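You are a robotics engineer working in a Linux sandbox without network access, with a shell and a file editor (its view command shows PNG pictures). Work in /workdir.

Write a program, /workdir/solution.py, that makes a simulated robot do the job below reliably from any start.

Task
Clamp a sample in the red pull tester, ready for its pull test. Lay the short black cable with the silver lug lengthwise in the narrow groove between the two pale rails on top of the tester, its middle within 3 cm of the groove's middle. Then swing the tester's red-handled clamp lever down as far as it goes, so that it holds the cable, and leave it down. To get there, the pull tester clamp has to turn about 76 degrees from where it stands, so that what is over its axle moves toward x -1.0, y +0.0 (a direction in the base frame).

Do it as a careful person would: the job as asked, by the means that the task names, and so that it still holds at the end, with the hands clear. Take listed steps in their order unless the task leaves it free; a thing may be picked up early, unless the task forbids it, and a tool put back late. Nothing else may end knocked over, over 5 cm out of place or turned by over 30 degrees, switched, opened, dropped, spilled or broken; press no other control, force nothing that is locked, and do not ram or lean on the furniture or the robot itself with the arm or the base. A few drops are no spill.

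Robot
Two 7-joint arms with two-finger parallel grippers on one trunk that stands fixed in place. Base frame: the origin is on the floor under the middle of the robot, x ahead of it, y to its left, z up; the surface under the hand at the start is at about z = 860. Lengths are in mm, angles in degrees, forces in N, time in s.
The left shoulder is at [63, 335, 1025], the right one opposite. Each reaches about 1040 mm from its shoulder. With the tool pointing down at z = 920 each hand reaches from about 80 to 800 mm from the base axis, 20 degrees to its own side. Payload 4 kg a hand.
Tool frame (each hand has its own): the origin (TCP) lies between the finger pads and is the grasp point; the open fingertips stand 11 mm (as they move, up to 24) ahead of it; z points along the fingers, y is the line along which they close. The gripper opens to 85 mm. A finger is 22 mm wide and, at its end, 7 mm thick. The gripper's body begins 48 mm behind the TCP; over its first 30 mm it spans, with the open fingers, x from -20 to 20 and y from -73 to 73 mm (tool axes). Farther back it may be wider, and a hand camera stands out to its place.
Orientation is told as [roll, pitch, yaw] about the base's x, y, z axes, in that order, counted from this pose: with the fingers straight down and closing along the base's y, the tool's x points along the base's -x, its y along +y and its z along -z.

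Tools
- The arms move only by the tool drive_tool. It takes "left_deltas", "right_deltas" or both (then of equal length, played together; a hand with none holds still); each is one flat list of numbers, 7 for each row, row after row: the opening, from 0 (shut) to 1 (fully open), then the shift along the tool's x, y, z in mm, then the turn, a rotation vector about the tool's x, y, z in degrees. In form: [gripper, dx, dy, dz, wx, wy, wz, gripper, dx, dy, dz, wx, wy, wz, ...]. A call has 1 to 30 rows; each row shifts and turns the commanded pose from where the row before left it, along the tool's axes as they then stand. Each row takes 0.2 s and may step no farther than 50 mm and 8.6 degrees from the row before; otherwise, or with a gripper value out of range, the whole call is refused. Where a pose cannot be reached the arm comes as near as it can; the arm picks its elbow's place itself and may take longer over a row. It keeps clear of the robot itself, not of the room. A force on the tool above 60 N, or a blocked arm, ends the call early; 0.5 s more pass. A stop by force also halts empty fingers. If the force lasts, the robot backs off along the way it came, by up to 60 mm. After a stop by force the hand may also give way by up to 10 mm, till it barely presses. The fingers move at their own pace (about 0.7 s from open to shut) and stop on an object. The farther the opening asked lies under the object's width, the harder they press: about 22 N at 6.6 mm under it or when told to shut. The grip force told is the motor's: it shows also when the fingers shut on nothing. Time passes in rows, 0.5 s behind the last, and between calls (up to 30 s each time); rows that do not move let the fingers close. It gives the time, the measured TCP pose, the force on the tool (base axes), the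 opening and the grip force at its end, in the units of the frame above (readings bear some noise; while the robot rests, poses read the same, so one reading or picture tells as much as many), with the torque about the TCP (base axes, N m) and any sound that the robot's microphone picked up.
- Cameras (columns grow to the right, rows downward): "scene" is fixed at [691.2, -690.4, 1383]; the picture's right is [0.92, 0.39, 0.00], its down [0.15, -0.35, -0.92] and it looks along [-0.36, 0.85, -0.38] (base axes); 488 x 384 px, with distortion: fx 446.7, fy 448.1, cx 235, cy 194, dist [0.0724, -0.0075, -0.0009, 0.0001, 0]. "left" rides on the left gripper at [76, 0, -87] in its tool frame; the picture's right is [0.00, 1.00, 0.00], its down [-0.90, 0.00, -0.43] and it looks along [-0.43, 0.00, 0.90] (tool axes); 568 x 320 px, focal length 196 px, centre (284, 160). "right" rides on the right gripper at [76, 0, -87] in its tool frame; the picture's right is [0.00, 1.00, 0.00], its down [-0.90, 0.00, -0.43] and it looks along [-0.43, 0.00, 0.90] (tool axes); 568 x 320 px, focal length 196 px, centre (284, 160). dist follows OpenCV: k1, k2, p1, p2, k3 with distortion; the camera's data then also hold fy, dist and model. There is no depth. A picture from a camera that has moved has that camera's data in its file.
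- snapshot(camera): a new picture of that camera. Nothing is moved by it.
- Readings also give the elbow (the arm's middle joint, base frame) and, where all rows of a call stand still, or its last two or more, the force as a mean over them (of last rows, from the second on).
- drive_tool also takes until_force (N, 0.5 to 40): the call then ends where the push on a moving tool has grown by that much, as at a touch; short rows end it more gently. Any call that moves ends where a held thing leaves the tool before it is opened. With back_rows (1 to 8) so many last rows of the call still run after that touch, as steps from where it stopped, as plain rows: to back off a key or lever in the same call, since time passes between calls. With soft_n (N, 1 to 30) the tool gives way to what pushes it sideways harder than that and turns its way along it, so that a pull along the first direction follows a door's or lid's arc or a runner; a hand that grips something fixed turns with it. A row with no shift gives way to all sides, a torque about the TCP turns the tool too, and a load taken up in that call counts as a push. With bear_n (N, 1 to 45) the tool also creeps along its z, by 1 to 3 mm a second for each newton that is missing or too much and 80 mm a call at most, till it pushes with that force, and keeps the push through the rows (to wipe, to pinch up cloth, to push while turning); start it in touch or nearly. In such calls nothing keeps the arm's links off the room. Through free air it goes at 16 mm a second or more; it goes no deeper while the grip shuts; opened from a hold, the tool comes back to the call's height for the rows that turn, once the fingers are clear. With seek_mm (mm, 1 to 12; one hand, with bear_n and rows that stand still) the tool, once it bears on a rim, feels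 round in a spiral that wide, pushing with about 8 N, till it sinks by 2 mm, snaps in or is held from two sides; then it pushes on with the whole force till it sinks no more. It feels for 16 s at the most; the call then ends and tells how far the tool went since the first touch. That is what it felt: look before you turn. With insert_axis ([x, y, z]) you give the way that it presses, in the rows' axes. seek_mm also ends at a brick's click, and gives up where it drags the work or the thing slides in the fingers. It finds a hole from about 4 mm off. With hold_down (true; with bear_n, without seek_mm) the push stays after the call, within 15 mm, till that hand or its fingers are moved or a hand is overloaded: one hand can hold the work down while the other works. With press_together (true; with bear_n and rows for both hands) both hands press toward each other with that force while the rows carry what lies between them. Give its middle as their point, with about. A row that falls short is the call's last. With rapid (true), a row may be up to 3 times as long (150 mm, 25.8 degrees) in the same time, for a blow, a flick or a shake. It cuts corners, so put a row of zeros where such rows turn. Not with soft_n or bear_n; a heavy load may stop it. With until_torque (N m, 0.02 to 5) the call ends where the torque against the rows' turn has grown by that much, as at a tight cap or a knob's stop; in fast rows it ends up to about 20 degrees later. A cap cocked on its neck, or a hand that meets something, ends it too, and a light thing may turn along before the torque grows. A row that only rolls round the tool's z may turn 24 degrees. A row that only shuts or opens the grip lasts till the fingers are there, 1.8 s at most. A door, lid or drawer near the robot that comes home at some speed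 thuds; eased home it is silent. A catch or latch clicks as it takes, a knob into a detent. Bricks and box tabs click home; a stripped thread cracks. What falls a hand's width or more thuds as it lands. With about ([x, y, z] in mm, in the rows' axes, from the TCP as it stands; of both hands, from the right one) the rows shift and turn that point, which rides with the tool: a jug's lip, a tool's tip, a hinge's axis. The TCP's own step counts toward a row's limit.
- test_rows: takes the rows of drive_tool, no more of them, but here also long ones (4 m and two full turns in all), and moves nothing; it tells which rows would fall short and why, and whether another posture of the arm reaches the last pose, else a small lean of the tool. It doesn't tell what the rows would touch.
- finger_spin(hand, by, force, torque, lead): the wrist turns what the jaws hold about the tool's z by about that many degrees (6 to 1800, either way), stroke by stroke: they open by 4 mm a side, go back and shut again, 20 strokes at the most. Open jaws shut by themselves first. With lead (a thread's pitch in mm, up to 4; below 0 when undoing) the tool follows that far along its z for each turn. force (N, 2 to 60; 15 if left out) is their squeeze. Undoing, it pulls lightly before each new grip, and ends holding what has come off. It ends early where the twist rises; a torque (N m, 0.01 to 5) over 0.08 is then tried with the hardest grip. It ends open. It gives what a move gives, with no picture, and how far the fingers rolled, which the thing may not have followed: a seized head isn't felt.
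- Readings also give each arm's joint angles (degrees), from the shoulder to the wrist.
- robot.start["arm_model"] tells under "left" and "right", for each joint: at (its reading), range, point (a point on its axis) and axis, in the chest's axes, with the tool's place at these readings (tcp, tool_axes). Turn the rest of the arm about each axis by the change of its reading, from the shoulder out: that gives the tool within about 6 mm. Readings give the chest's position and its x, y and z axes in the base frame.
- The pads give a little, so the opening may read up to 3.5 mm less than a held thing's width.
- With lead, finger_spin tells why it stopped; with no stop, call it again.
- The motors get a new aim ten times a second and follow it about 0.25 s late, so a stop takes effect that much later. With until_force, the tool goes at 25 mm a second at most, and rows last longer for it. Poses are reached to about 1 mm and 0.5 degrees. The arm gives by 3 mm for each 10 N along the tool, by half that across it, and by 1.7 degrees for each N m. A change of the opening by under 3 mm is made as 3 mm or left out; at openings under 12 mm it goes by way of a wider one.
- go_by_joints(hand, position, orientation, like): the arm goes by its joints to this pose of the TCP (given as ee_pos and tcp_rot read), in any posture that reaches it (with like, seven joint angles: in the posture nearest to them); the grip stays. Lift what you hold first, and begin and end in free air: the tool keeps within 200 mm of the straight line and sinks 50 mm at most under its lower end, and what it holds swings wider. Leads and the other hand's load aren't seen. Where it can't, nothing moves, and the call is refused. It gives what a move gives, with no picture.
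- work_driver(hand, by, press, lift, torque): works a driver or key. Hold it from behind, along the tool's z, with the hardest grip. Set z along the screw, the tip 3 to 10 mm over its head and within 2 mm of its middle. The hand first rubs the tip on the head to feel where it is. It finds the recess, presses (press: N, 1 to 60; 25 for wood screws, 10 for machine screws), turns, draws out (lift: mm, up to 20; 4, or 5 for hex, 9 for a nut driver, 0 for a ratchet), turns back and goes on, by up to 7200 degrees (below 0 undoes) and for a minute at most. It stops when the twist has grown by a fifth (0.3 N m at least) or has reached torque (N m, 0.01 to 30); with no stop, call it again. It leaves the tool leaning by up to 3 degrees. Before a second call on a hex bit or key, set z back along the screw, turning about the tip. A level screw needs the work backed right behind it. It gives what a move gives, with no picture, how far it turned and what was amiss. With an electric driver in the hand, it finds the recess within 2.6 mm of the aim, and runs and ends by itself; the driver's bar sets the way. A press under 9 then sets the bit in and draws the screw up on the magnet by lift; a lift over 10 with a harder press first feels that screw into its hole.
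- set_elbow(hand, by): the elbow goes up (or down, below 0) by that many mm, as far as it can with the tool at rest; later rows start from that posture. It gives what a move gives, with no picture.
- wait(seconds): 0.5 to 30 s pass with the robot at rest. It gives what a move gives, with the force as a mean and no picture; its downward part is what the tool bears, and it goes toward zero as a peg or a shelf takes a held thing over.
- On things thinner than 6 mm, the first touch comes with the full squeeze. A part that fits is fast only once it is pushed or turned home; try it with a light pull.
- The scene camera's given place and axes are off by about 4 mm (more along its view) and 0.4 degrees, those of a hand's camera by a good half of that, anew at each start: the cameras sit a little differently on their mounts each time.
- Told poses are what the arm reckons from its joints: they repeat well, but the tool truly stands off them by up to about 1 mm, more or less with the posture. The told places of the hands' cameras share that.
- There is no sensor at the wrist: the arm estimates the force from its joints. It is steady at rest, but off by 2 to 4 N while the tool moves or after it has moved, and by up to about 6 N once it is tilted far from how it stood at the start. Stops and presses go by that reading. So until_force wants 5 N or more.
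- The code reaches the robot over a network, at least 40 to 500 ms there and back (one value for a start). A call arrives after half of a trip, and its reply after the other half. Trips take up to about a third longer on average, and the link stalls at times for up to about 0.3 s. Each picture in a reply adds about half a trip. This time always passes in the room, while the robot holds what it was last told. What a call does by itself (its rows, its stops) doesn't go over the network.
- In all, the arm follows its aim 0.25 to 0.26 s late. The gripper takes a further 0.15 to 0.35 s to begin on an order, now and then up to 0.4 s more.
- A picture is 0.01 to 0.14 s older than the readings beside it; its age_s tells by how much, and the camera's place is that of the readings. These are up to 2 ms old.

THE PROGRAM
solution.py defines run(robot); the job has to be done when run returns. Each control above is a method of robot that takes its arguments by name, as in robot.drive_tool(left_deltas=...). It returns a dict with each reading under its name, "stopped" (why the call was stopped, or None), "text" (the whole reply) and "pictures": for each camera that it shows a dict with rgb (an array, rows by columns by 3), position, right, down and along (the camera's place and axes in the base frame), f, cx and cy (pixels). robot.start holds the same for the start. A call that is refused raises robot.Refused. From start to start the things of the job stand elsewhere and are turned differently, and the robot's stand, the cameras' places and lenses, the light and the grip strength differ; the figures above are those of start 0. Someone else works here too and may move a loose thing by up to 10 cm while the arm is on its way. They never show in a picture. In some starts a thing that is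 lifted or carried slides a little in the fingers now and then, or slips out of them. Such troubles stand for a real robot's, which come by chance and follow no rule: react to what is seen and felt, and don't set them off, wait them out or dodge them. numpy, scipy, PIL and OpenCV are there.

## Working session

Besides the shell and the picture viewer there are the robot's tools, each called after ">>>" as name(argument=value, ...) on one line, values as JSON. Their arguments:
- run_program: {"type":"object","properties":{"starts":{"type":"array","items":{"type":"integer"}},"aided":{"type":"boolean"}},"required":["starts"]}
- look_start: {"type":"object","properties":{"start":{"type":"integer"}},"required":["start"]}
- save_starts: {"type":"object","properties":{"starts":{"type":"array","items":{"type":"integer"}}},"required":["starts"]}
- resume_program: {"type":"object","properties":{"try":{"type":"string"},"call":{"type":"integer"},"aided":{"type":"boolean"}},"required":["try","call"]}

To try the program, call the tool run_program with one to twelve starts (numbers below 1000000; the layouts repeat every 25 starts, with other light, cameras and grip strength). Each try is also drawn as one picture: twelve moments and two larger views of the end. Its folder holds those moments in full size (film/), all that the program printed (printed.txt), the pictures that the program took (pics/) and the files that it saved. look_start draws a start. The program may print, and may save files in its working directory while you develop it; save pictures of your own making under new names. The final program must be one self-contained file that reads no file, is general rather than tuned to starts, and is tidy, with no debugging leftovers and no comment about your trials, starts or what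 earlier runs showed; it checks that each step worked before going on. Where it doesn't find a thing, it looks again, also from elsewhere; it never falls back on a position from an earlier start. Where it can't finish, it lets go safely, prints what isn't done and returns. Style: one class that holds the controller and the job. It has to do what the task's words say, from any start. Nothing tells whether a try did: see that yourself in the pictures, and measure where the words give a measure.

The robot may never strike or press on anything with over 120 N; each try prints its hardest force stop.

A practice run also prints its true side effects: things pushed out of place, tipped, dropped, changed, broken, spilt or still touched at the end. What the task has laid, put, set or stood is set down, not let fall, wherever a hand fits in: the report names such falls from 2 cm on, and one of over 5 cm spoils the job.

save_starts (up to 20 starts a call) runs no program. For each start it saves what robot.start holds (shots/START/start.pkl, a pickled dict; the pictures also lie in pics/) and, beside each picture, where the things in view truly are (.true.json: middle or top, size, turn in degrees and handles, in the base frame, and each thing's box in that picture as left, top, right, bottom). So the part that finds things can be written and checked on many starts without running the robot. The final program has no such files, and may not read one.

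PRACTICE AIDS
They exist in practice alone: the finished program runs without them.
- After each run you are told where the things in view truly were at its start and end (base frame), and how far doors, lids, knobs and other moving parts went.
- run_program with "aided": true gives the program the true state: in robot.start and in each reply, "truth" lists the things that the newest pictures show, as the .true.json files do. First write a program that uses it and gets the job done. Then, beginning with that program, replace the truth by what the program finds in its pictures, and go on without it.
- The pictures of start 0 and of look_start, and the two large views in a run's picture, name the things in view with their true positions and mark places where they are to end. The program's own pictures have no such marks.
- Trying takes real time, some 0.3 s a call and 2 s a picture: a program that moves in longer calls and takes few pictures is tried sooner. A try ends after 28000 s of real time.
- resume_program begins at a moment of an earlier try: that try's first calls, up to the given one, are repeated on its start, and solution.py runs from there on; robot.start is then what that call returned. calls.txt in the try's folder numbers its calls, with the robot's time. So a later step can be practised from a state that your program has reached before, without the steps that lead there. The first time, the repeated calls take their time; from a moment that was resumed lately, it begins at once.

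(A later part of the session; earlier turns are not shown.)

```bash
cd /workdir && wc -l main.py && sed -n 1,420p main.py
```

```text
1010 main.py
"""Lay the black cable in the pull tester's groove and swing the clamp lever down on it.

The right hand does the job and finds everything with its own camera; the left one keeps out
of the way. Lengths are in mm, angles in degrees, forces in N. The tester's frame has its
origin in the middle of the groove's floor, x across the groove toward the lever's axle,
y along the groove away from the hand wheel, and z up.
"""
import itertools

import cv2
import numpy as np
from scipy.spatial import cKDTree
from scipy.spatial.transform import Rotation

UP = np.array([0.0, 0.0, 1.0])
BENCH_Z = 860.0
TRAY_HEIGHT = 25.0

# The robot.
TOOL_DOWN = np.diag([-1.0, 1.0, -1.0])
FULL_OPENING = 85.0
SHOULDER = np.array([63.0, -335.0, 1025.0])
WRIST_LENGTH = 310.0
WRIST_REACH = 705.0
LEFT_REST = np.array([300.0, 480.0, 1250.0])

# The cable: a stiff black rod with the lug at one end.
ROD_LENGTH = 120.0
ROD_RADIUS = 4.5
LUG_LENGTH = 49.0
CABLE_LENGTH = ROD_LENGTH + LUG_LENGTH

# The tester, in its own frame.
TESTER_HEIGHT = 80.0
TESTER_HALF = np.array([70.0, 165.0])
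RAIL_OFFSET = 14.0
RAIL_HEIGHT = 8.0
RAIL_LENGTH = 200.0
TESTER_BODY = np.array([
    [[-70, -167, -80], [70, 167, 0]],      # housing
    [[-17, -100, 0], [-11, 100, 8]],       # near rail
    [[11, -100, 0], [17, 100, 8]],         # far rail
    [[-30, 110, 0], [30, 160, 35]],        # block
    [[-30, -160, 0], [30, -110, 35]],      # block by the wheel
    [[39, 31, 0], [57, 69, 28]],           # the lever's bearing
], dtype=float)
TESTER_CONTROLS = np.array([
    [[-82, -62, -40], [-70, -38, -16]],    # zero button
    [[-62, -185, -12], [62, -158, 112]],   # hand wheel
    [[40, -260, 38], [68, -185, 62]],      # its crank
], dtype=float)
LEVER_AXLE = np.array([48.0, 50.0, 17.0])
LEVER_UP = 80.0
LEVER_DOWN = 3.0
HANDLE_SPAN = (106.0, 160.0)
HANDLE_RADIUS = 9.0

# How the job is done.
GROOVE_VIEW = (-20.0, -5.0, 100.0)
GRASP_OPENING = 18.0
TOUCH_FORCE = 7.0
DRAG_FORCE = 9.0
DRAG_LENGTH = 55.0
FREE_PLACE = np.array([-180.0, -70.0, 0.0])
GOOD_GRASP_COST = 18.0
ROLL_ALLOWANCE = 3.0
PUSH_RADIUS = 140.0
PUSH_LIMIT = 52.0
CABLE_TRIES = 10
LEVER_TRIES = 3


class PullTesterJob:
    """The controller, the picture finding and the steps of the job."""

    def __init__(self, robot):
        self.robot = robot
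        self.state = robot.start
        self.aim = {hand: self.pose(hand) for hand in ("left", "right")}
        self.opening = FULL_OPENING
        self.camera_shift = 0.0
        self.origin = None
        self.axes = np.eye(3)
        self.lever_angle = LEVER_UP
        self.holding = False
        self.pictures = []
        self.failed_grasps = []
        self.cable_laid = False
        self.lever_down = False

    # ---------------------------------------------------------------- geometry

    @staticmethod
    def unit(vector):
        return np.asarray(vector, float) / np.linalg.norm(vector)

    @staticmethod
    def turn(axis, angle):
        return Rotation.from_rotvec(np.radians(angle) * np.asarray(axis, float)).as_matrix()

    @staticmethod
    def level(angle):
        """The level direction at this angle from the base's x."""
        return np.array([np.cos(np.radians(angle)), np.sin(np.radians(angle)), 0.0])

    def tool_axes(self, camera_side, lean=0.0, toward=(1.0, 0.0, 0.0)):
        """Fingers down with the camera on the given side, then tipped toward a direction."""
        x = self.unit(camera_side)
        z = self.unit(x * x[2] - UP)
        tipping = self.turn(self.unit(np.cross(toward, UP)), lean)
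        return tipping @ np.column_stack([x, np.cross(z, x), z])

    def to_base(self, points):
        return self.origin + np.asarray(points, float) @ self.axes.T

    def to_tester(self, points):
        return (np.asarray(points, float) - self.origin) @ self.axes

    def lever_axes(self, angle):
        """The direction along the lever and the one out of its back."""
        cos, sin = np.cos(np.radians(angle)), np.sin(np.radians(angle))
        return self.axes @ [-cos, 0.0, sin], self.axes @ [sin, 0.0, cos]

    @staticmethod
    def fingertip(opening):
        """How far the fingertips stand ahead of the TCP."""
        return np.sqrt(57.5 ** 2 - (opening / 2 - 5.5) ** 2) - 33.0

    def finger_parts(self, opening):
        """Both fingers as wedges: an x span, then (y from, y to, z) at either end."""
        pad, tip = opening / 2, self.fingertip(opening)
        parts = [((-11, 11), (pad, pad + 7, tip), (pad, pad + 7, tip - 5)),
                 ((-11, 11), (pad, pad + 13, tip - 5), (pad, pad + 13, tip - 34)),
                 ((-14, 14), (pad, pad + 13, tip - 34), (pad - 2, pad + 29, tip - 44)),
                 ((-18, 18), (pad - 2, pad + 29, tip - 44), (10, 63 + 0.12 * opening, -69))]
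        return parts + [(x, (-a[0], -a[1], a[2]), (-b[0], -b[1], b[2])) for x, a, b in parts]

    @staticmethod
    def wedge_points(wedge, spacing):
        x, near, far = (np.array(part, float) for part in wedge)
        sizes = (x[1] - x[0], max(abs(near[1] - near[0]), abs(far[1] - far[0])), near[2] - far[2])
        i, j, k = (grid.ravel() for grid in np.meshgrid(
            *(np.linspace(0, 1, int(abs(size) / spacing) + 2) for size in sizes)))
        end = near + k[:, None] * (far - near)
        return np.column_stack([x[0] + i * (x[1] - x[0]),
                                end[:, 0] + j * (end[:, 1] - end[:, 0]), end[:, 2]])

    def hand_points(self, opening):
        """Points that fill the hand, its camera and a held cable, in the tool's frame."""
        body = [((-20, 20), (-66, 66, -69), (-45, 45, -82)),
                ((-38, 38), (-38, 38, -82), (-38, 38, -230)),
                ((-55, -38), (-20, 20, -80), (-20, 20, -120)),
                ((38, 100), (-16, 16, -80), (-16, 16, -118)),
                ((30, 83), (-46, 46, -135), (-46, 46, -160))]
        if self.holding:
            body.append(((-85, 100), (-6, 6, 24), (-6, 6, 16)))
        return np.vstack([self.wedge_points(part, 6) for part in self.finger_parts(opening)]
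                         + [self.wedge_points(part, 12) for part in body])

    def clearance(self, pose, hand):
        """The least distance from the hand's points at this pose to the tester and its lever."""
        points = pose[0] + hand @ pose[1].T
        local = self.to_tester(points)[:, None]
        low, high = np.vstack([TESTER_BODY, TESTER_CONTROLS]).transpose(1, 0, 2)
        outside = np.maximum(low - local, local - high)
        boxes = np.linalg.norm(np.maximum(outside, 0), axis=2) + np.minimum(outside.max(2), 0)
        along = self.lever_axes(self.lever_angle)[0]
        points = points - self.to_base(LEVER_AXLE)
        reach = np.clip(points @ along, 0, HANDLE_SPAN[1] - 3)
        lever = np.linalg.norm(points - reach[:, None] * along, axis=1) - HANDLE_RADIUS - 1
        return min(boxes.min(), lever.min())

    def support(self, points):
        """The height of the bench or the tester under each point."""
        local = self.to_tester(points)[:, None, :2]
        over = np.all((local > TESTER_BODY[:, 0, :2] - 1.5) & (local < TESTER_BODY[:, 1, :2] + 1.5), 2)
        return self.origin[2] + np.where(over, TESTER_BODY[:, 1, 2], -TESTER_HEIGHT).max(1)

    def rest_heights(self, ends):
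        """The heights of the rod's ends, were the cable to rest on what lies under it."""
        stations, slopes = np.arange(2, CABLE_LENGTH - 8), np.arange(-0.3, 0.301, 0.01)
        along = self.unit((ends[1] - ends[0]) * [1, 1, 0])
        floor = self.support(ends[0] + stations[:, None] * along) + ROD_RADIUS
        tails = (floor - slopes[:, None] * stations).max(1)
        lowest = np.argmin(tails + slopes * CABLE_LENGTH / 2)
        return tails[lowest] + slopes[lowest] * np.array([0, ROD_LENGTH])

    @staticmethod
    def wrist_turn(pose):
        """The camera's side, counted from the way that the arm points: near the last joint's angle."""
        out, side = pose[0] - WRIST_LENGTH * pose[1][:, 2] - SHOULDER, pose[1][:, 0]
        angle = np.degrees(np.arctan2(side[1], side[0]) - np.arctan2(out[1], out[0]))
        return (angle + 180) % 360 - 180

    def in_reach(self, pose):
        wrist = pose[0] - WRIST_LENGTH * pose[1][:, 2] - SHOULDER
        return (np.linalg.norm(wrist) < WRIST_REACH and np.hypot(*wrist[:2]) > 170
                and abs(self.wrist_turn(pose)) < 166)

    # ------------------------------------------------------------------ motion

    def pose(self, hand="right"):
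        turned = Rotation.from_euler("xyz", self.state[hand + "_tcp_rot"], degrees=True)
        return np.array(self.state[hand + "_ee_pos"], float), turned.as_matrix() @ TOOL_DOWN

    @staticmethod
    def between(start, end, step, turn):
        """Evenly spaced poses that lead from one pose to another, the last one included."""
        twist = Rotation.from_matrix(start[1].T @ end[1]).as_rotvec()
        count = int(np.ceil(max(np.linalg.norm(end[0] - start[0]) / step,
                                np.degrees(np.linalg.norm(twist)) / turn, 1)))
        return [(start[0] + share * (end[0] - start[0]),
                 start[1] @ Rotation.from_rotvec(share * twist).as_matrix())
                for share in np.arange(1, count + 1) / count]

    def move(self, *poses, hand="right", step=40.0, rest=0, **options):
        """Drive straight from pose to pose. False if the robot stopped on the way."""
        path = [self.aim[hand]]
        for pose in poses:
            path += self.between(path[-1], pose, step, 8.0)
        path += [path[-1]] * rest
        grip = self.opening / FULL_OPENING if hand == "right" else 1.0
        rows = [[grip, *(a[1].T @ (b[0] - a[0])),
                 *Rotation.from_matrix(a[1].T @ b[1]).as_rotvec(degrees=True)]
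                for a, b in zip(path, path[1:])]
        for first in range(0, len(rows), 30):
            options[hand + "_deltas"] = np.ravel(rows[first:first + 30]).tolist()
            self.state = self.robot.drive_tool(**options)
            if self.state["stopped"]:
                self.aim[hand] = self.pose(hand)
                return False
            self.aim[hand] = path[min(first + 30, len(rows))]
        return True

    def settle(self, pose):
        """Take out what the hand, standing in free air, is off the pose."""
        for _ in range(2):
            position, axes = self.pose()
            fix = pose[1] @ axes.T
            if (np.linalg.norm(pose[0] - position) < 0.8
                    and Rotation.from_matrix(fix).magnitude() < np.radians(0.5)):
                break
            self.move((self.aim["right"][0] + pose[0] - position, fix @ self.aim["right"][1]), rest=1)
        self.aim["right"] = pose

    def shift(self, offset, **options):
        position, axes = self.aim["right"]
        return self.move((position + offset, axes), **options)

    def touch(self, offset):
        """Feel along the offset. True if the hand met something."""
        return not self.shift(offset, step=2.5, until_force=TOUCH_FORCE)

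    def set_opening(self, opening):
        self.opening = opening
        self.move(rest=1)
        if opening > 0 and abs(self.state["right_width"] - opening) > 3:
            self.move(rest=3)

    def route(self, goal):
        """Poses that lead to the goal clear of the tester, with the wrist turning the way it can."""
        start = self.aim["right"]
        hand = np.vstack([self.hand_points(self.opening),
                          self.hand_points(max(self.state["right_width"], 0))])[::3]
        wanted = min(self.clearance(start, hand) - 2, self.clearance(goal, hand) - 2, 18)
        swing = self.wrist_turn(goal) - self.wrist_turn(start)
        top = max(start[0][2], goal[0][2])
        detours = [[]]
        for rise, back in itertools.product((0, 50, 110, 180), (0, 70, 150)):
            detours.append([(np.append((pose[0] - back * self.axes[:, 0])[:2], top + rise), pose[1])
                            for pose in (start, goal)])
        best = None
        for detour in detours:
            poses = detour + [goal]
            if abs(swing) > 120:
                first, last = detour or (start, goal)
                middle = (first[0] + last[0]) / 2
                outward = self.unit((middle - SHOULDER) * [1, 1, 0])
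                side = self.turn(UP, self.wrist_turn(start) + swing / 2) @ outward
                poses.insert(len(detour) // 2, (middle, self.tool_axes(side, 15, outward)))
            path = [start]
            for pose in poses:
                path += self.between(path[-1], pose, 12.0, 6.0)
            room = min(min(self.clearance(pose, hand) for pose in path) - wanted, 0)
            room -= 5 * (not all(self.in_reach(pose) for pose in poses[:-1]))
            if best is None or room > best[0]:
                best = (room, poses)
            if room == 0:
                break
        return best[1]

    def travel(self, goal, step=40.0):
        """Go to a pose in free air. False if the hand was stopped or fell short."""
        if not self.move(*self.route(goal), step=step, rest=1):
            return False
        if np.linalg.norm(self.pose()[0] - goal[0]) > 8:
            self.move(rest=3)
        return np.linalg.norm(self.pose()[0] - goal[0]) < 8

    # ---------------------------------------------------------------- pictures

    def prepare(self, picture, hand):
        """Add float colours and a mask of what the hand's own fingers leave in view."""
        picture = dict(picture)
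        for key in ("position", "right", "down", "along"):
            picture[key] = np.array(picture[key], float)
        picture["colour"] = cv2.GaussianBlur(np.asarray(picture["rgb"], np.float32), (0, 0), 0.6)
        position, axes = self.pose(hand)
        if hand == "right":
            picture["position"] += self.camera_shift * picture["right"]
        hidden = np.zeros(picture["colour"].shape[:2], np.uint8)
        for part in self.finger_parts(max(self.state[hand + "_width"], 0)):
            outline = self.project(picture, position + self.wedge_points(part, 200) @ axes.T)
            cv2.fillConvexPoly(hidden, cv2.convexHull(np.int32(np.round(outline))), 1)
        hidden[int(picture["cy"] + 0.6 * picture["f"]):] = 1
        picture["seen"] = 1 - cv2.dilate(hidden, np.ones((9, 9), np.uint8))
        return picture

    def look(self):
        reply = self.robot.snapshot(camera="right")
        return self.prepare(reply["pictures"]["right"], "right")

    @staticmethod
    def project(picture, points):
        """Columns and rows of points, counted from the first pixel's middle."""
        offset = np.asarray(points, float) - picture["position"]
        depth = np.maximum(offset @ picture["along"], 1.0)
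        return np.stack([picture["cx"] - 0.5 + picture["f"] * (offset @ picture["right"]) / depth,
                         picture["cy"] - 0.5 + picture["f"] * (offset @ picture["down"]) / depth], -1)

    def rectify(self, picture, origin, first, rows, second, columns):
        """The picture as it lies on a plane grid: its colours, and where it is seen."""
        grid = origin + rows[:, None, None] * first + columns[None, :, None] * second
        pixels = self.project(picture, grid).astype(np.float32)
        colour = cv2.remap(picture["colour"], pixels, None, cv2.INTER_LINEAR,
                           borderMode=cv2.BORDER_REPLICATE)
        return colour, cv2.remap(picture["seen"], pixels, None, cv2.INTER_NEAREST) > 0

    @staticmethod
    def on_level(picture, point, height):
        """The point moved along its line of sight to a height."""
        sight = point - picture["position"]
        return picture["position"] + sight * (height - picture["position"][2]) / sight[2]

    @staticmethod
    def redness(colour):
        return np.log((colour[..., 0] + 6) / (colour[..., 1] + 6))

    def unlike_black(self, colour):
        """Low for black and dark grey, high for what is bright or coloured, even for red in shadow."""
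        high, low = colour.max(-1), colour.min(-1)
        return np.log(high + 1.5 * (high - low) + 25) + 1.5 * np.clip(self.redness(colour) - 0.12, 0, 0.4)

    @staticmethod
    def fit_line(stations, offsets):
        """Slope and offset of a line through the values, with strays left out."""
        keep = np.ones(len(stations), bool)
        for _ in range(4):
            line = np.polyfit(stations[keep], offsets[keep], 1)
            misfit = np.abs(offsets - np.polyval(line, stations))
            keep = misfit <= max(2.5 * np.median(misfit), 0.3)
        return line

    @staticmethod
    def longest_run(flags):
        """First and last index of the longest stretch that is true but for small gaps."""
        total = np.concatenate([[0], np.cumsum(np.where(flags, 1.0, -1.5))])
        last = np.argmax(total - np.minimum.accumulate(total))
        return np.argmin(total[:last + 1]), last

    def calibrate_camera(self):
        """Find how far the camera sits sideways off its told place, from the shut fingers' symmetry."""
        picture = self.look()
        position, axes = self.pose()
        pads = position + axes @ [11.0, 0.0, 4.0]
        column, row = self.project(picture, pads)
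        grey = np.log(picture["colour"][int(row) - 7:int(row) + 8].mean((0, 2)) + 10)
        middles, spread = column + np.arange(-12, 12, 0.1), np.arange(0.5, 16, 0.5)
        left, right = (np.interp(middles[:, None] + sign * spread, np.arange(len(grey)), grey)
                       for sign in (-1, 1))
        left, right = (side - side.mean(1, keepdims=True) for side in (left, right))
        likeness = (left * right).sum(1) / (np.square(left) + np.square(right)).sum(1).clip(0.3) * 2
        if likeness.max() > 0.6:
            depth = (pads - picture["position"]) @ picture["along"]
            self.camera_shift -= (middles[likeness.argmax()] - column) * depth / picture["f"]

    # -------------------------------------------------------- finding the tester

    def spot_tester(self, pictures):
        """Roughly place the tester's frame on the big red patch. False if there is none."""
        xs, ys = np.arange(350.0, 950.0, 4.0), np.arange(-500.0, 500.0, 4.0)
        red = np.zeros((len(xs), len(ys)), np.float32)
        other = np.zeros_like(red)
        top = UP * (BENCH_Z + TESTER_HEIGHT)
        for picture in pictures:
            colour, seen = self.rectify(picture, top, self.level(0), xs, self.level(90), ys)
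            is_red = (self.redness(colour) > 0.58) & (colour[..., 1] < 1.6 * colour[..., 2] + 10)
            red[seen & is_red] = 1
            other[seen & ~is_red & (colour.max(-1) > 90)] = 1
        votes = np.where(red > 0, red, -0.5 * other)
        best = (0.12, None, None)
        for angle in range(-40, 41, 5):
            housing = np.zeros((101, 101), np.float32)
            corners = cv2.boxPoints(((50, 50), tuple(TESTER_HALF[::-1] / 2), -angle))
            cv2.fillConvexPoly(housing, np.int32(np.round(corners)), 1.0)
            match = cv2.filter2D(votes, -1, housing / housing.sum(), borderType=cv2.BORDER_CONSTANT)
            i, j = np.unravel_index(match.argmax(), match.shape)
            if match[i, j] > best[0]:
                best = (match[i, j], top + [xs[i], ys[j], 0], self.turn(UP, angle))
        if best[1] is not None:
            self.origin, self.axes = best[1:]
        return best[1] is not None

    def rail_ridges(self, picture, axes, xs, ys):
        """How much each place looks like a pale strip on red, and where that can be told."""
        colour, seen = self.rectify(picture, self.origin + UP * (RAIL_HEIGHT - 1),
                                    axes[:, 0], xs, axes[:, 1], ys)
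        pale, red = np.log(colour[..., 1] + 15), self.redness(colour) > 0.4
        gap = int(round(7 / (xs[1] - xs[0])))
        ridge = pale - np.maximum(np.roll(pale, gap, 0), np.roll(pale, -gap, 0))
```

```bash
cd /workdir && sed -n 420,1100p main.py
```

```text
        ridge = pale - np.maximum(np.roll(pale, gap, 0), np.roll(pale, -gap, 0))
        ridge *= (np.roll(red, gap, 0) | np.roll(red, -gap, 0)) & ~red
        return np.clip(ridge, 0, 0.4) / 0.4, seen & np.roll(seen, gap, 0) & np.roll(seen, -gap, 0)

    def find_rails(self, picture, span, turns):
        """Move the tester's frame onto the pair of rails in the picture. False if it isn't there."""
        xs, ys = np.arange(-span - 30, span + 31, 1.0), np.arange(-span - 120, span + 121, 2.0)
        offset, half = int(RAIL_OFFSET), int(RAIL_LENGTH / 4)
        best = (0.25, None, None)
        for angle in turns:
            axes = self.turn(UP, angle) @ self.axes
            ridge, seen = self.rail_ridges(picture, axes, xs, ys)
            votes = cv2.blur(np.float32((ridge - 0.3) * seen), (1, 3))
            votes = cv2.blur(votes, (2 * half, 1), borderType=cv2.BORDER_CONSTANT)
            match = np.minimum(votes[:-2 * offset], votes[2 * offset:])
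            i, j = np.unravel_index(match.argmax(), match.shape)
            if match[i, j] > best[0]:
                best = (match[i, j], self.origin + axes @ [xs[i + offset], ys[j] - 1, 0], axes)
        if best[1] is None:
            return False
        self.origin, self.axes = best[1:]
        return self.align_to_rails(picture)

    def align_to_rails(self, picture):
        """Put the frame's y exactly on the line midway between the rails. False if they aren't seen."""
        xs, ys = np.arange(-30, 30.1, 0.5), np.arange(-90, 91, 2.0)
        ridge, seen = self.rail_ridges(picture, self.axes, xs, ys)
        middles, usable = [], np.ones(len(ys), bool)
        for side in (-RAIL_OFFSET, RAIL_OFFSET):
            band = np.abs(xs - side) < 7
            weight = ridge[band].sum(0)
            usable &= seen[band].all(0) & (weight > 4)
            middles.append(xs[band] @ ridge[band] / weight.clip(1e-6))
        if usable.sum() < 25:
            return False
        slope, offset = self.fit_line(ys[usable], np.mean(middles, 0)[usable])
        self.origin = self.to_base([offset, 0, 0])
        self.axes = self.turn(UP, -np.degrees(slope)) @ self.axes
        return True

    def find_lever(self, picture):
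        """The red handle's angle and its offset along the axle, or None."""
        red = np.clip(self.redness(picture["colour"]), 0.4, 1.3) * picture["seen"]
        ring = np.radians(np.arange(0, 360, 20))[:, None]
        side = self.axes[:, 1]

        def outline(angle, offset, margin):
            along, back = self.lever_axes(angle)
            circle = (HANDLE_RADIUS + margin) * (np.cos(ring) * back + np.sin(ring) * side)
            ends = [circle + reach * along for reach in (HANDLE_SPAN[0], HANDLE_SPAN[1] + margin)]
            pixels = self.project(picture, self.to_base(LEVER_AXLE) + offset * side + np.vstack(ends))
            mask = np.zeros(red.shape, np.uint8)
            cv2.fillConvexPoly(mask, cv2.convexHull(np.int32(np.round(pixels * 16))), 1, shift=4)
            return mask

        def contrast(guess):
            handle = outline(*guess, -0.5)
            inside = handle & picture["seen"]
            around = outline(*guess, 4.0) & picture["seen"] & (1 - handle)
            if cv2.countNonZero(inside) <= 0.5 * cv2.countNonZero(handle):
                return 0.0
            return cv2.mean(red, inside)[0] - cv2.mean(red, around)[0]

        best = max(itertools.product(np.arange(-4, 87, 2.0), (-5.0, 0.0, 5.0)), key=contrast)
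        best = max(itertools.product(best[0] + np.arange(-2, 2.1, 0.5), best[1] + np.arange(-4, 4.1, 1)),
                   key=contrast)
        return best if contrast(best) > 0.25 else None

    # --------------------------------------------------------- finding the cable

    def trace_rod(self, picture, start, end, width=14.0):
        """Follow a black rod near the line between two points. Its ends, lug end last, or None.

        The ends lie on the right lines of sight; their depth is that of the given line.
        """
        middle, length = (start + end) / 2, np.linalg.norm(end - start)
        along = (end - start) / length
        across = self.unit(np.cross(along, middle - picture["position"]))
        stations = np.arange(-length / 2 - 70, length / 2 + 70, 1.0)
        offsets = np.arange(-width - 12, width + 12.1, 0.5)
        colour, seen = self.rectify(picture, middle, along, stations, across, offsets)
        shade = cv2.blur(self.unlike_black(colour), (9, 3))
        flanks = np.minimum(np.roll(shade, 18, 1), np.roll(shade, -18, 1))
        ridge = np.clip(flanks - shade, 0, 1.0) * seen * (np.abs(offsets) <= width)

        def columns(line):
            places = (np.polyval(line, stations) - offsets[0]) * 2
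            return np.clip(np.round(places).astype(int), 0, len(offsets) - 1)

        rows, body = np.arange(len(stations)), np.abs(stations) < length / 2
        line = max(itertools.product(np.arange(-0.14, 0.141, 0.01), np.arange(-width, width + 1)),
                   key=lambda guess: ridge[rows, columns(guess)][body].sum())
        usable = body & (ridge[rows, columns(line)] > 0.15)
        if usable.sum() < 40:
            return None
        slope = np.gradient(cv2.blur(self.unlike_black(colour), (3, 9)), axis=1)
        edges = np.roll(slope, -10, 1).clip(0.001) * np.roll(-slope, 10, 1).clip(0.001)
        edges = np.square(edges) * (np.abs(offsets - np.polyval(line, stations)[:, None]) < 5)
        line = self.fit_line(stations[usable], edges[usable] @ offsets / edges[usable].sum(1))

        on_line, core = (rows, columns(line)), np.ones((1, 9), np.uint8)
        darkest = cv2.erode(shade, core)[on_line]
        depth = cv2.dilate(flanks - shade, core)[on_line]
        black = np.median(darkest[usable])
        rise = np.clip(0.5 * np.median(depth[usable]), 0.25, 0.6)
        first, last = self.longest_run((darkest < black + rise) & (depth > 0.08) & seen[on_line])
        if last - first < 60 or first < 22 or last > len(stations) - 22:
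            return None

        tint = cv2.blur((colour.max(-1) - colour.min(-1)) / (colour.max(-1) + 15), (7, 1))[on_line]
        metal = [np.mean((0.1 * np.minimum(np.abs(depth), 1) + 0.3 * np.minimum(darkest - black, 0.6)
                          - tint)[zone]) if seen[on_line][zone].mean() > 0.5 else 0.0
                 for zone in (slice(first - 21, first - 4), slice(last + 4, last + 21))]
        ends = [middle + s * along + np.polyval(line, s) * across
                for s in (stations[first] - 0.5, stations[last] - 0.5)]
        warmth = np.log((colour[..., 0] + 6) / (colour[..., 2] + 6))
        return {"ends": np.array(ends if metal[1] >= metal[0] else ends[::-1]),
                "metal": max(metal), "lug": abs(metal[1] - metal[0]), "depth": np.median(depth[usable]),
                "warmth": min(np.median(np.roll(warmth, side, 1)[on_line][first:last]) for side in (-22, 22))}

    def rod_guesses(self, picture, height):
        """Stretches of a level plane that look like a black rod, the most likely first."""
        places = np.arange(-640.0, 640.0, 2.0)
        middle = np.array([520.0, -40.0, height])
        colour, seen = self.rectify(picture, middle, self.level(0), places, self.level(90), places)
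        layers = np.dstack([self.unlike_black(colour), np.float32(seen)])
        centre, guesses = len(places) / 2, []
        for angle in np.arange(0, 180, 4.0):
            turning = cv2.getRotationMatrix2D((centre, centre), -angle, 1.0)
            shade, known = cv2.split(cv2.warpAffine(layers, turning, seen.shape))
            shade = cv2.blur(shade, (3, 5))
            ridge = np.minimum(np.roll(shade, 6, 1), np.roll(shade, -6, 1)) - shade
            ridge = np.clip(ridge, 0, 0.6) * (known > 0.99)
            match = 1.5 * cv2.blur(ridge, (1, 55)) - 0.8 * cv2.blur(ridge, (1, 111))
            along, across = self.level(angle), self.level(angle + 90)
            for i, j in np.argwhere((match > 0.16) & (match == cv2.dilate(match, np.ones((31, 9))))):
                guesses.append((match[i, j], middle + places[i] * along + places[j] * across, along))
        kept = []
        for guess in sorted(guesses, key=lambda guess: -guess[0]):
            local = self.to_tester(guess[1])
            on_tester = np.all(np.abs(local[:2]) < TESTER_HALF + 10)
            in_front = guess[1][0] > 230 and local[0] < 0 and -400 < local[1] < 320
            if ((on_tester if height > self.origin[2] else in_front and not on_tester)
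                    and all(np.linalg.norm(guess[1] - other[1]) > 25 for other in kept)):
                kept.append(guess)
        return kept[:6]

    def spot_cables(self, pictures):
        """What looks like the cable on the bench or on the tester, the most likely first."""
        found = []
        for picture, floor in itertools.product(pictures, (BENCH_Z, self.origin[2])):
            height = floor + ROD_RADIUS
            for _, middle, along in self.rod_guesses(picture, height):
                rod = self.trace_rod(picture, middle - 55 * along, middle + 55 * along)
                if rod is None:
                    continue
                ends = np.array([self.on_level(picture, end, height) for end in rod["ends"]])
                misfit = abs(np.linalg.norm(ends[1] - ends[0]) - ROD_LENGTH)
                score = min(rod["depth"], 0.8) + 2 * min(rod["metal"], 0.1) - misfit / 60
                if floor == BENCH_Z:
                    score -= 1.2 * np.clip(0.5 - rod["warmth"], 0, 0.35)
                if score > 0:
                    found.append(dict(rod, ends=ends, score=score))
        return sorted(found, key=lambda rod: -rod["score"])

    def view_poses(self, ends):
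        """Two poses side by side from which the camera has the whole cable in view."""
        along = self.unit((ends[1] - ends[0]) * [1, 1, 0])
        hand = self.hand_points(FULL_OPENING)[::3]
        for height, lean, sign in itertools.product((100, 140, 190, 240), (0, 20, 35), (1, -1)):
            axes = self.tool_axes(sign * along, lean, self.axes[:, 0])
            centre = self.cable_middle(ends) - axes @ [10.0, 0.0, height]
            poses = [(centre + side * axes[:, 1], axes) for side in (-38, 38)]
            if all(self.in_reach(pose) and self.clearance(pose, hand) > 16 for pose in poses):
                return poses
        return []

    def cable_middle(self, ends):
        return ends.mean(0) + LUG_LENGTH / 2 * self.unit(ends[1] - ends[0])

    def triangulate(self, pictures, rods):
        """The rod's ends from two views, or None if the views don't agree on a rod of its size."""
        views = [rod["ends"] for rod in rods]
        if np.dot(*(ends[1] - ends[0] for ends in views)) < 0:
            unsure = int(rods[1]["lug"] < rods[0]["lug"])
            views[unsure] = views[unsure][::-1]
        eyes = [picture["position"] for picture in pictures]
        ends = []
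        for first, second in zip(*views):
            sights = np.column_stack([first - eyes[0], eyes[1] - second])
            reach = np.linalg.lstsq(sights, eyes[1] - eyes[0], rcond=None)[0]
            pair = np.array([eyes[0] + reach[0] * sights[:, 0], eyes[1] - reach[1] * sights[:, 1]])
            if np.linalg.norm(pair[1] - pair[0]) > 7:
                return None
            ends.append(pair.mean(0))
        ends = np.array(ends)
        fits = abs(np.linalg.norm(ends[1] - ends[0]) - ROD_LENGTH) < 11
        over_tester = np.all(np.abs(self.to_tester(self.cable_middle(ends))[:2]) < TESTER_HALF - 2)
        floor = self.origin[2] if over_tester else BENCH_Z
        if not (fits and -8 < ends[:, 2].min() - floor < 42):
            return None
        heights = self.rest_heights(ends)
        if np.abs(ends[:, 2] - heights).max() > 9:
            return ends
        return np.mean([[self.on_level(picture, *end) for end in zip(view, heights)]
                        for picture, view in zip(pictures, views)], 0)

    def measure_cable(self, guess):
        """Look closely from two places at what may be the cable. The rod's ends, or None."""
        for _ in range(3):
            self.pictures, rods = [], []
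            for pose in self.view_poses(guess):
                self.opening = FULL_OPENING
                if not self.travel(pose):
                    return None
                self.pictures.append(self.look())
                rod = self.trace_rod(self.pictures[-1], *guess)
                if rod is None or abs(np.linalg.norm(np.diff(rod["ends"], axis=0)) - ROD_LENGTH) > 25:
                    rod = next(iter(self.spot_cables(self.pictures[-1:])), rod)
                rods.append(rod)
            if not rods or rods[1] is None:
                return None
            ends = self.triangulate(self.pictures, rods) if rods[0] else None
            if ends is not None and np.linalg.norm(ends - guess, axis=1).max() < 30:
                return ends
            guess = rods[1]["ends"] if ends is None else ends
        return ends

    def search_poses(self):
        """Places from which the bench in front of the tester, and the tester's top, can be seen."""
        back = -self.axes[:, 0]
        for place, lean in (((-190, -60, 200), 0), ((-190, 130, 200), 0), ((-190, -280, 200), 0),
                            ((-120, -40, 190), 20), ((-270, -60, 160), 0), ((-120, 60, 230), 30)):
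            pose = (self.to_base(place), self.tool_axes(self.turn(UP, -25) @ back, lean, -back))
            if self.in_reach(pose):
                yield pose

    def find_cable(self):
        """The rod's ends, lug end last: from the newest pictures, else from other places."""
        rejected = []
        for pose in itertools.chain([None], self.search_poses()):
            if pose is not None:
                self.opening = FULL_OPENING
                self.travel(pose)
                self.pictures = [self.look()]
            for rod in self.spot_cables(self.pictures)[:2]:
                place = rod["ends"].mean(0)
                if rod["score"] > 0.3 and sum(np.linalg.norm(place - old) < 30 for old in rejected) < 2:
                    ends = self.measure_cable(rod["ends"])
                    if ends is not None:
                        return ends
                    rejected.append(place)
        return None

    def tray_points(self, ends):
        """Points at the height of its rim on the yellow tray, if that is beside the cable."""
        along = self.unit((ends[1] - ends[0]) * [1, 1, 0])
        across = np.cross(UP, along)
        stations, offsets = np.arange(-110.0, 111, 2), np.arange(-150.0, 151, 2)
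        origin = np.append(self.cable_middle(ends)[:2], BENCH_Z + TRAY_HEIGHT - 5)
        colour, seen = self.rectify(self.pictures[-1], origin, along, stations, across, offsets)
        yellow = np.log((colour[..., 1] + 6) / (colour[..., 2] + 6))
        wood = seen & (yellow > 0.12) & (yellow < 0.85) & (self.redness(colour) < 0.5)
        if wood.sum() < 200:
            return np.zeros((0, 3))
        found = seen & (yellow > np.median(yellow[wood]) + 0.55) & (np.abs(offsets) > 12)
< truncated lines 267-289 >
...")]
        self.move((LEFT_REST, self.tool_axes(self.level(240))), hand="left")
        self.set_opening(0.0)
        self.calibrate_camera()
        self.opening = FULL_OPENING
        pictures = self.pictures
        for y in (None, 0.0, -200.0, 150.0):
            if y is not None:
                self.move((np.array([340.0, y, 1220.0]), self.tool_axes(self.level(165), 15)), rest=3)
                pictures = [self.look()]
            if not self.spot_tester(pictures):
                continue
            for far in ((-105, 0, 125), (-130, -40, 160)):
                self.travel(self.over_groove(far))
                if self.find_rails(self.look(), 50, np.arange(-14, 14.1, 1.0)):
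                    self.travel(self.over_groove(GROOVE_VIEW))
                    if self.align_to_rails(self.look()):
                        return True
            self.travel(self.over_groove((-200, 0, 220)))
        return False

    def over_groove(self, place):
        """The hand at a place in the tester's frame, across the groove and leaning clear of the lever."""
        for lean in (20, 25, 30, 35):
            pose = (self.to_base(place), self.tool_axes(self.axes[:, 1], lean, self.axes[:, 0]))
            if self.in_reach(pose):
                break
        return pose

    def plan_grasp(self, ends):
        """The best way to pinch the rod, with the fingertips level with its underside, or None."""
        along, middle = self.unit(ends[1] - ends[0]), self.cable_middle(ends)
        hand = self.hand_points(GRASP_OPENING)
        hand = hand[hand[:, 2] < 6]
        fingers = np.vstack([self.wedge_points(part, 4) for part in self.finger_parts(GRASP_OPENING)])
        tip = self.fingertip(GRASP_OPENING)
        swept = np.array(list(itertools.product((-11, 0, 11), np.arange(-14, 15, 2.0), [tip])))
        tray = cKDTree(self.tray_points(ends)[:, :2])
        plans = []
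        for offset, sign, lean in itertools.product((-10, 8, -25, -40, 24), (1, -1),
                                                    (0, 6, -6, 11, -11, 18, -18)):
            axes = self.turn(along, lean) @ self.tool_axes(sign * along)
            pose = (middle + offset * along - (tip - ROD_RADIUS) * axes[:, 2], axes)
            if sign * offset > 12 or not self.in_reach(pose) or not self.in_reach((pose[0] + 40 * UP, axes)):
                continue
            room = self.clearance((pose[0] + 2 * UP, axes), hand)
            points = pose[0] + fingers @ axes.T
            tray_room = np.maximum(tray.query(points[:, :2])[0], points[:, 2] - BENCH_Z - TRAY_HEIGHT + 4).min()
            points = pose[0] + swept @ axes.T
            floor = self.support(points)
            if room < 6 or (floor - points[:, 2]).max() > 4.6:
                continue
            cost = (abs(lean) + 0.3 * abs(offset + 5) + 5 * (sign < 0) + 5 * max(9 - room, 0)
                    + 3 * max(7 - tray_room, 0) + 3 * max((floor - points[:, 2]).max() - 3, 0)
                    + 9 * sum(np.linalg.norm(pose[0] - old) < 8 for old in self.failed_grasps))
            plans.append({"cost": cost, "pose": pose, "lean": lean, "middle": -sign * offset,
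                          "rod_end": sign * (ROD_LENGTH * (sign > 0) - CABLE_LENGTH / 2 - offset),
                          "feel": 5.0 if np.ptp(floor) < 1 else 0.0})
        return min(plans, key=lambda plan: plan["cost"], default=None)

    def has_cable(self):
        self.holding = self.opening == 0 and 5.5 < self.state["right_width"] < 13
        return self.holding

    def let_go(self, rise=45.0):
        """Open the fingers a little and draw them straight back."""
        self.holding = False
        self.set_opening(17.0)
        self.shift(-rise * self.aim["right"][1][:, 2], step=15.0, rest=1)

    def grasp_cable(self, ends, plan):
        """Come down astride the rod, after a last look at it, and pinch it. True if it is held."""
        position, axes = plan["pose"]
        self.opening = GRASP_OPENING
        above = (position - 32 * axes[:, 2], axes)
        if not self.travel(above):
            return False
        self.settle(above)
        picture = self.look()
        rod = self.trace_rod(picture, *ends, width=8.0)
        if rod is None:
            return False
        seen = (rod["ends"] - position) @ axes
        seen = seen[np.argsort(seen[:, 0])]
        slope = (seen[1, 1] - seen[0, 1]) / (seen[1, 0] - seen[0, 0])
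        aside = seen[0, 1] - slope * seen[0, 0]
        if abs(aside) > 5 or abs(slope) > 0.08 or abs(seen[1, 0] - plan["rod_end"]) > 10:
            return False
        position = position + aside * axes[:, 1]
        self.failed_grasps.append(position)
        if self.move((position - 12 * axes[:, 2], axes), step=8.0, until_force=12):
            self.touch((12 + plan["feel"]) * axes[:, 2])
        if abs(plan["lean"]) > 3 and plan["feel"]:
            self.set_opening(13.5)
            self.shift(-3 * axes[:, 2])
            self.touch(7 * axes[:, 2])
        if (position - self.pose()[0]) @ axes[:, 2] > ROD_RADIUS + 4:
            self.let_go()
            return False
        self.set_opening(0.0)
        if not self.has_cable():
            self.let_go()
            return False
        self.failed_grasps.pop()
        return True

    def put_back(self, pose):
        """Set the held cable down where it was taken from."""
        if self.travel((pose[0] - 25 * pose[1][:, 2], pose[1]), step=25.0) and self.has_cable():
            self.touch(26 * pose[1][:, 2])
        self.let_go()

    def lay_cable(self, plan):
        """Carry the held cable over the groove and set it down there. The hand ends empty."""
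        taken = self.pose()
        self.shift(-32 * taken[1][:, 2], step=12.0)
        hover = self.over_groove((-7, -plan["middle"], 58))
        stops = [hover]
        if taken[0][2] < self.origin[2]:
            stops.insert(0, self.over_groove((-125, -plan["middle"], 62)))
        arrived = all(self.has_cable() and self.travel(stop, step=25.0) for stop in stops)
        if not self.has_cable():
            self.set_opening(FULL_OPENING if arrived else GRASP_OPENING)
            return
        end = self.rod_ahead() if arrived else None
        middle = None if end is None else plan["middle"] + end - plan["rod_end"]
        if middle is None or not -35 < middle < 55:
            self.put_back(taken)
            return
        axes = hover[1]
        held = axes @ [middle, 0.0, self.fingertip(2 * ROD_RADIUS) - ROD_RADIUS]
        above = (self.to_base([-ROLL_ALLOWANCE, 0, RAIL_HEIGHT + 16]) - held, axes)
        self.move(above, step=8.0, rest=1)
        if self.has_cable():
            self.settle(above)
        if self.has_cable() and self.touch(-16 * UP):
            self.shift(1.5 * UP)
        self.let_go()

    def plan_drag(self, ends):
        """Where to press a cable that can't be pinched, and which way to slide it.

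        On a rail it goes into the groove, beside the rails away from them, on the bench toward
        the free place in front of the tester.
        """
        along, middle = self.unit(ends[1] - ends[0]), self.cable_middle(ends)
        local = self.to_tester(middle)
        if local[2] < -10:
            way = self.axes @ (FREE_PLACE - local) * [1, 1, 0]
            return middle, way * min(DRAG_LENGTH / max(np.linalg.norm(way), 1), 1)
        if abs(local[0]) > RAIL_OFFSET + 4:
            return middle, (np.sign(local[0]) * 44 - local[0]) * self.axes[:, 0]
        point = max((middle + 48 * along, middle - 55 * along), key=lambda end: abs(self.to_tester(end)[0]))
        return point, -self.to_tester(point)[0] * self.axes[:, 0]

    def drag_cable(self, ends):
        """Press the shut fingertips on the cable and slide it to where it is easier to take."""
        point, way = self.plan_drag(ends)
        across = self.unit(np.cross(UP, ends[1] - ends[0]))
        hand, plans = self.hand_points(0.0), []
        for turn, lean in itertools.product((0, 180, 90, 270, 45, 135, 225, 315), (0, 6, 12, 18)):
            axes = self.tool_axes(self.turn(UP, turn) @ across, lean, self.axes[:, 0])
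            above = (point + ROD_RADIUS * UP - (self.fingertip(0) + 15) * axes[:, 2], axes)
            room = min(self.clearance((above[0] + share * way, axes), hand) for share in (0, 1))
            if room > 6 and self.in_reach(above) and self.in_reach((above[0] + way, axes)):
                plans.append((lean + 5 * max(12 - room, 0) + 0.05 * (turn % 180), above))
        if not plans or np.linalg.norm(way) < 3:
            return
        above = min(plans, key=lambda plan: plan[0])[1]
        inward = above[1][:, 2]
        self.opening = 0.0
        if self.travel((above[0] - 25 * inward, above[1])) and self.move(above, step=8.0):
            self.settle(above)
            if self.touch(24 * inward):
                self.shift(way, step=4.0, bear_n=DRAG_FORCE)
                self.aim["right"] = self.pose()
        self.opening = FULL_OPENING if self.shift(-80 * inward, step=20.0) else 0.0
        self.move(rest=3)

    def cable_in_groove(self):
        """Look down into the groove. True if the whole cable hides its red floor, near the middle."""
        self.opening = FULL_OPENING
        self.travel(self.over_groove(GROOVE_VIEW))
        self.pictures = [self.look()]
        xs, ys = np.arange(-35.0, 7.6, 0.5), np.arange(-107.0, 108.0)
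        colour, seen = self.rectify(self.pictures[0], self.to_base([0, 0, ROD_RADIUS]),
                                    self.axes[:, 0], xs, self.axes[:, 1], ys)
        red = self.redness(colour)
        covered = (red < 0.45 * np.median(red[xs < -22])) & seen
        first, last = self.longest_run(covered[xs >= -7.5].sum(0) / 2 > 4)
        return last - first > CABLE_LENGTH - 12 and abs(ys[0] + (first + last) / 2) < 26

    def seat_cable(self):
        """Take the cable from wherever it is to the groove. True once it is seen lying there."""
        dragged = False
        for _ in range(CABLE_TRIES):
            ends = self.find_cable()
            if ends is None:
                break
            plan = self.plan_grasp(ends)
            on_tester = ends[:, 2].min() > self.origin[2] - 10
            if on_tester and self.cable_in_groove():
                return True
            dragged = plan is None or (plan["cost"] > GOOD_GRASP_COST and not dragged)
            if dragged:
                self.drag_cable(ends)
            elif self.grasp_cable(ends, plan):
                self.lay_cable(plan)
                on_tester = self.to_tester(self.pose()[0])[0] > -TESTER_HALF[0]
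            if not on_tester:
                self.pictures = [self.look()]
            elif self.cable_in_groove():
                return True
        return self.cable_in_groove()

    def push_pose(self, angle, lean, offset, gap=0.0):
        """The shut fingers' edge on the back of the handle, with the lever at this angle."""
        along, back = self.lever_axes(angle)
        axes = self.tool_axes(-self.axes[:, 0], lean, self.axes[:, 0])
        overhang = (HANDLE_SPAN[1] - PUSH_RADIUS) * max(np.tan(np.radians(angle + lean - 90)), 0)
        edge = (self.to_base(LEVER_AXLE + [0, offset, 0]) + PUSH_RADIUS * along
                + (HANDLE_RADIUS + overhang + gap) * back)
        return edge - axes @ [11.0, 0.0, self.fingertip(0)], axes

    def push_lever(self, offset):
        """Push the handle round its arc with the shut fingers. True if it was felt to reach its stop."""
        for lean in (30, 35, 40, 45, 50):
            behind = self.push_pose(self.lever_angle, lean, offset, gap=14.0)
            above = (behind[0] - 45 * behind[1][:, 2], behind[1])
            if self.in_reach(behind) and self.in_reach(above):
                break
        self.opening = 0.0
        if not (self.travel(above) and self.move(behind, step=10.0, rest=1)):
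            return False
        self.settle(behind)
        angles = np.arange(-8, 95, 0.2)
        arc = np.array([self.push_pose(angle, lean, offset)[0] for angle in angles])
        side, stalls, before = self.axes[:, 1], 0, np.inf
        for _ in range(70):
            position = self.pose()[0]
            angle = angles[np.linalg.norm(arc - position, axis=1).argmin()]
            force = np.linalg.norm(self.state["right_wrist_force"])
            stalls = stalls + 1 if angle < 4 and before - angle < 0.65 else 0
            if stalls == 2 or force > PUSH_LIMIT or angle < -5:
                break
            stride = np.clip(min((PUSH_LIMIT - force) / 2, 1.5 * angle), 4.0, 16.0)
            way = self.push_pose(angle - np.degrees(stride / PUSH_RADIUS), lean, offset)[0] - position
            before = angle
            if not self.shift(way - 0.7 * side * (way @ side), step=6.0, rest=1):
                break
        self.lever_angle = float(np.clip(angle, 0, LEVER_UP))
        position, axes = self.push_pose(self.lever_angle, lean, offset, gap=14.0)
        self.move((position, axes), (position - 45 * axes[:, 2], axes), step=10.0)
        return angle < LEVER_DOWN

    def see_lever(self):
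        """Look at the lever from in front. Its angle and its offset along the axle, or None."""
        self.opening = FULL_OPENING
        for place, lean in (((-125, 35, 200), 25), ((-160, 10, 160), 20), ((-90, 60, 235), 25)):
            self.travel((self.to_base(place), self.tool_axes(-self.axes[:, 0], lean, self.axes[:, 0])))
            lever = self.find_lever(self.look())
            if lever is not None:
                return lever
        return None

    def clamp_cable(self):
        """Swing the lever down. True once it was felt at its stop and is seen to stay there."""
        lever = self.see_lever()
        for _ in range(LEVER_TRIES):
            if lever is None:
                break
            self.lever_angle = lever[0]
            at_stop = self.push_lever(lever[1])
            lever = self.see_lever()
            if at_stop and lever is not None and lever[0] < LEVER_DOWN + 4:
                return True
        return False

    def do_job(self):
        if not self.locate_tester():
            print("The pull tester's groove was not found.")
            return
        self.cable_laid = self.seat_cable()
        self.lever_down = self.cable_laid and self.clamp_cable()
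        if self.lever_down:
            self.cable_laid = self.cable_in_groove()
        self.travel(self.over_groove((-170, -20, 220)))

    def run(self):
        try:
            self.do_job()
        except self.robot.Refused as refusal:
            print("The robot refused a move:", refusal)
        if not self.cable_laid:
            print("Not done: the cable is not seen lying in the groove.")
        if not self.lever_down:
            print("Not done: the clamp lever is not seen all the way down.")
        if self.cable_laid and self.lever_down:
            print("Done: the cable lies in the groove and the clamp lever is down.")


def run(robot):
    PullTesterJob(robot).run()
```

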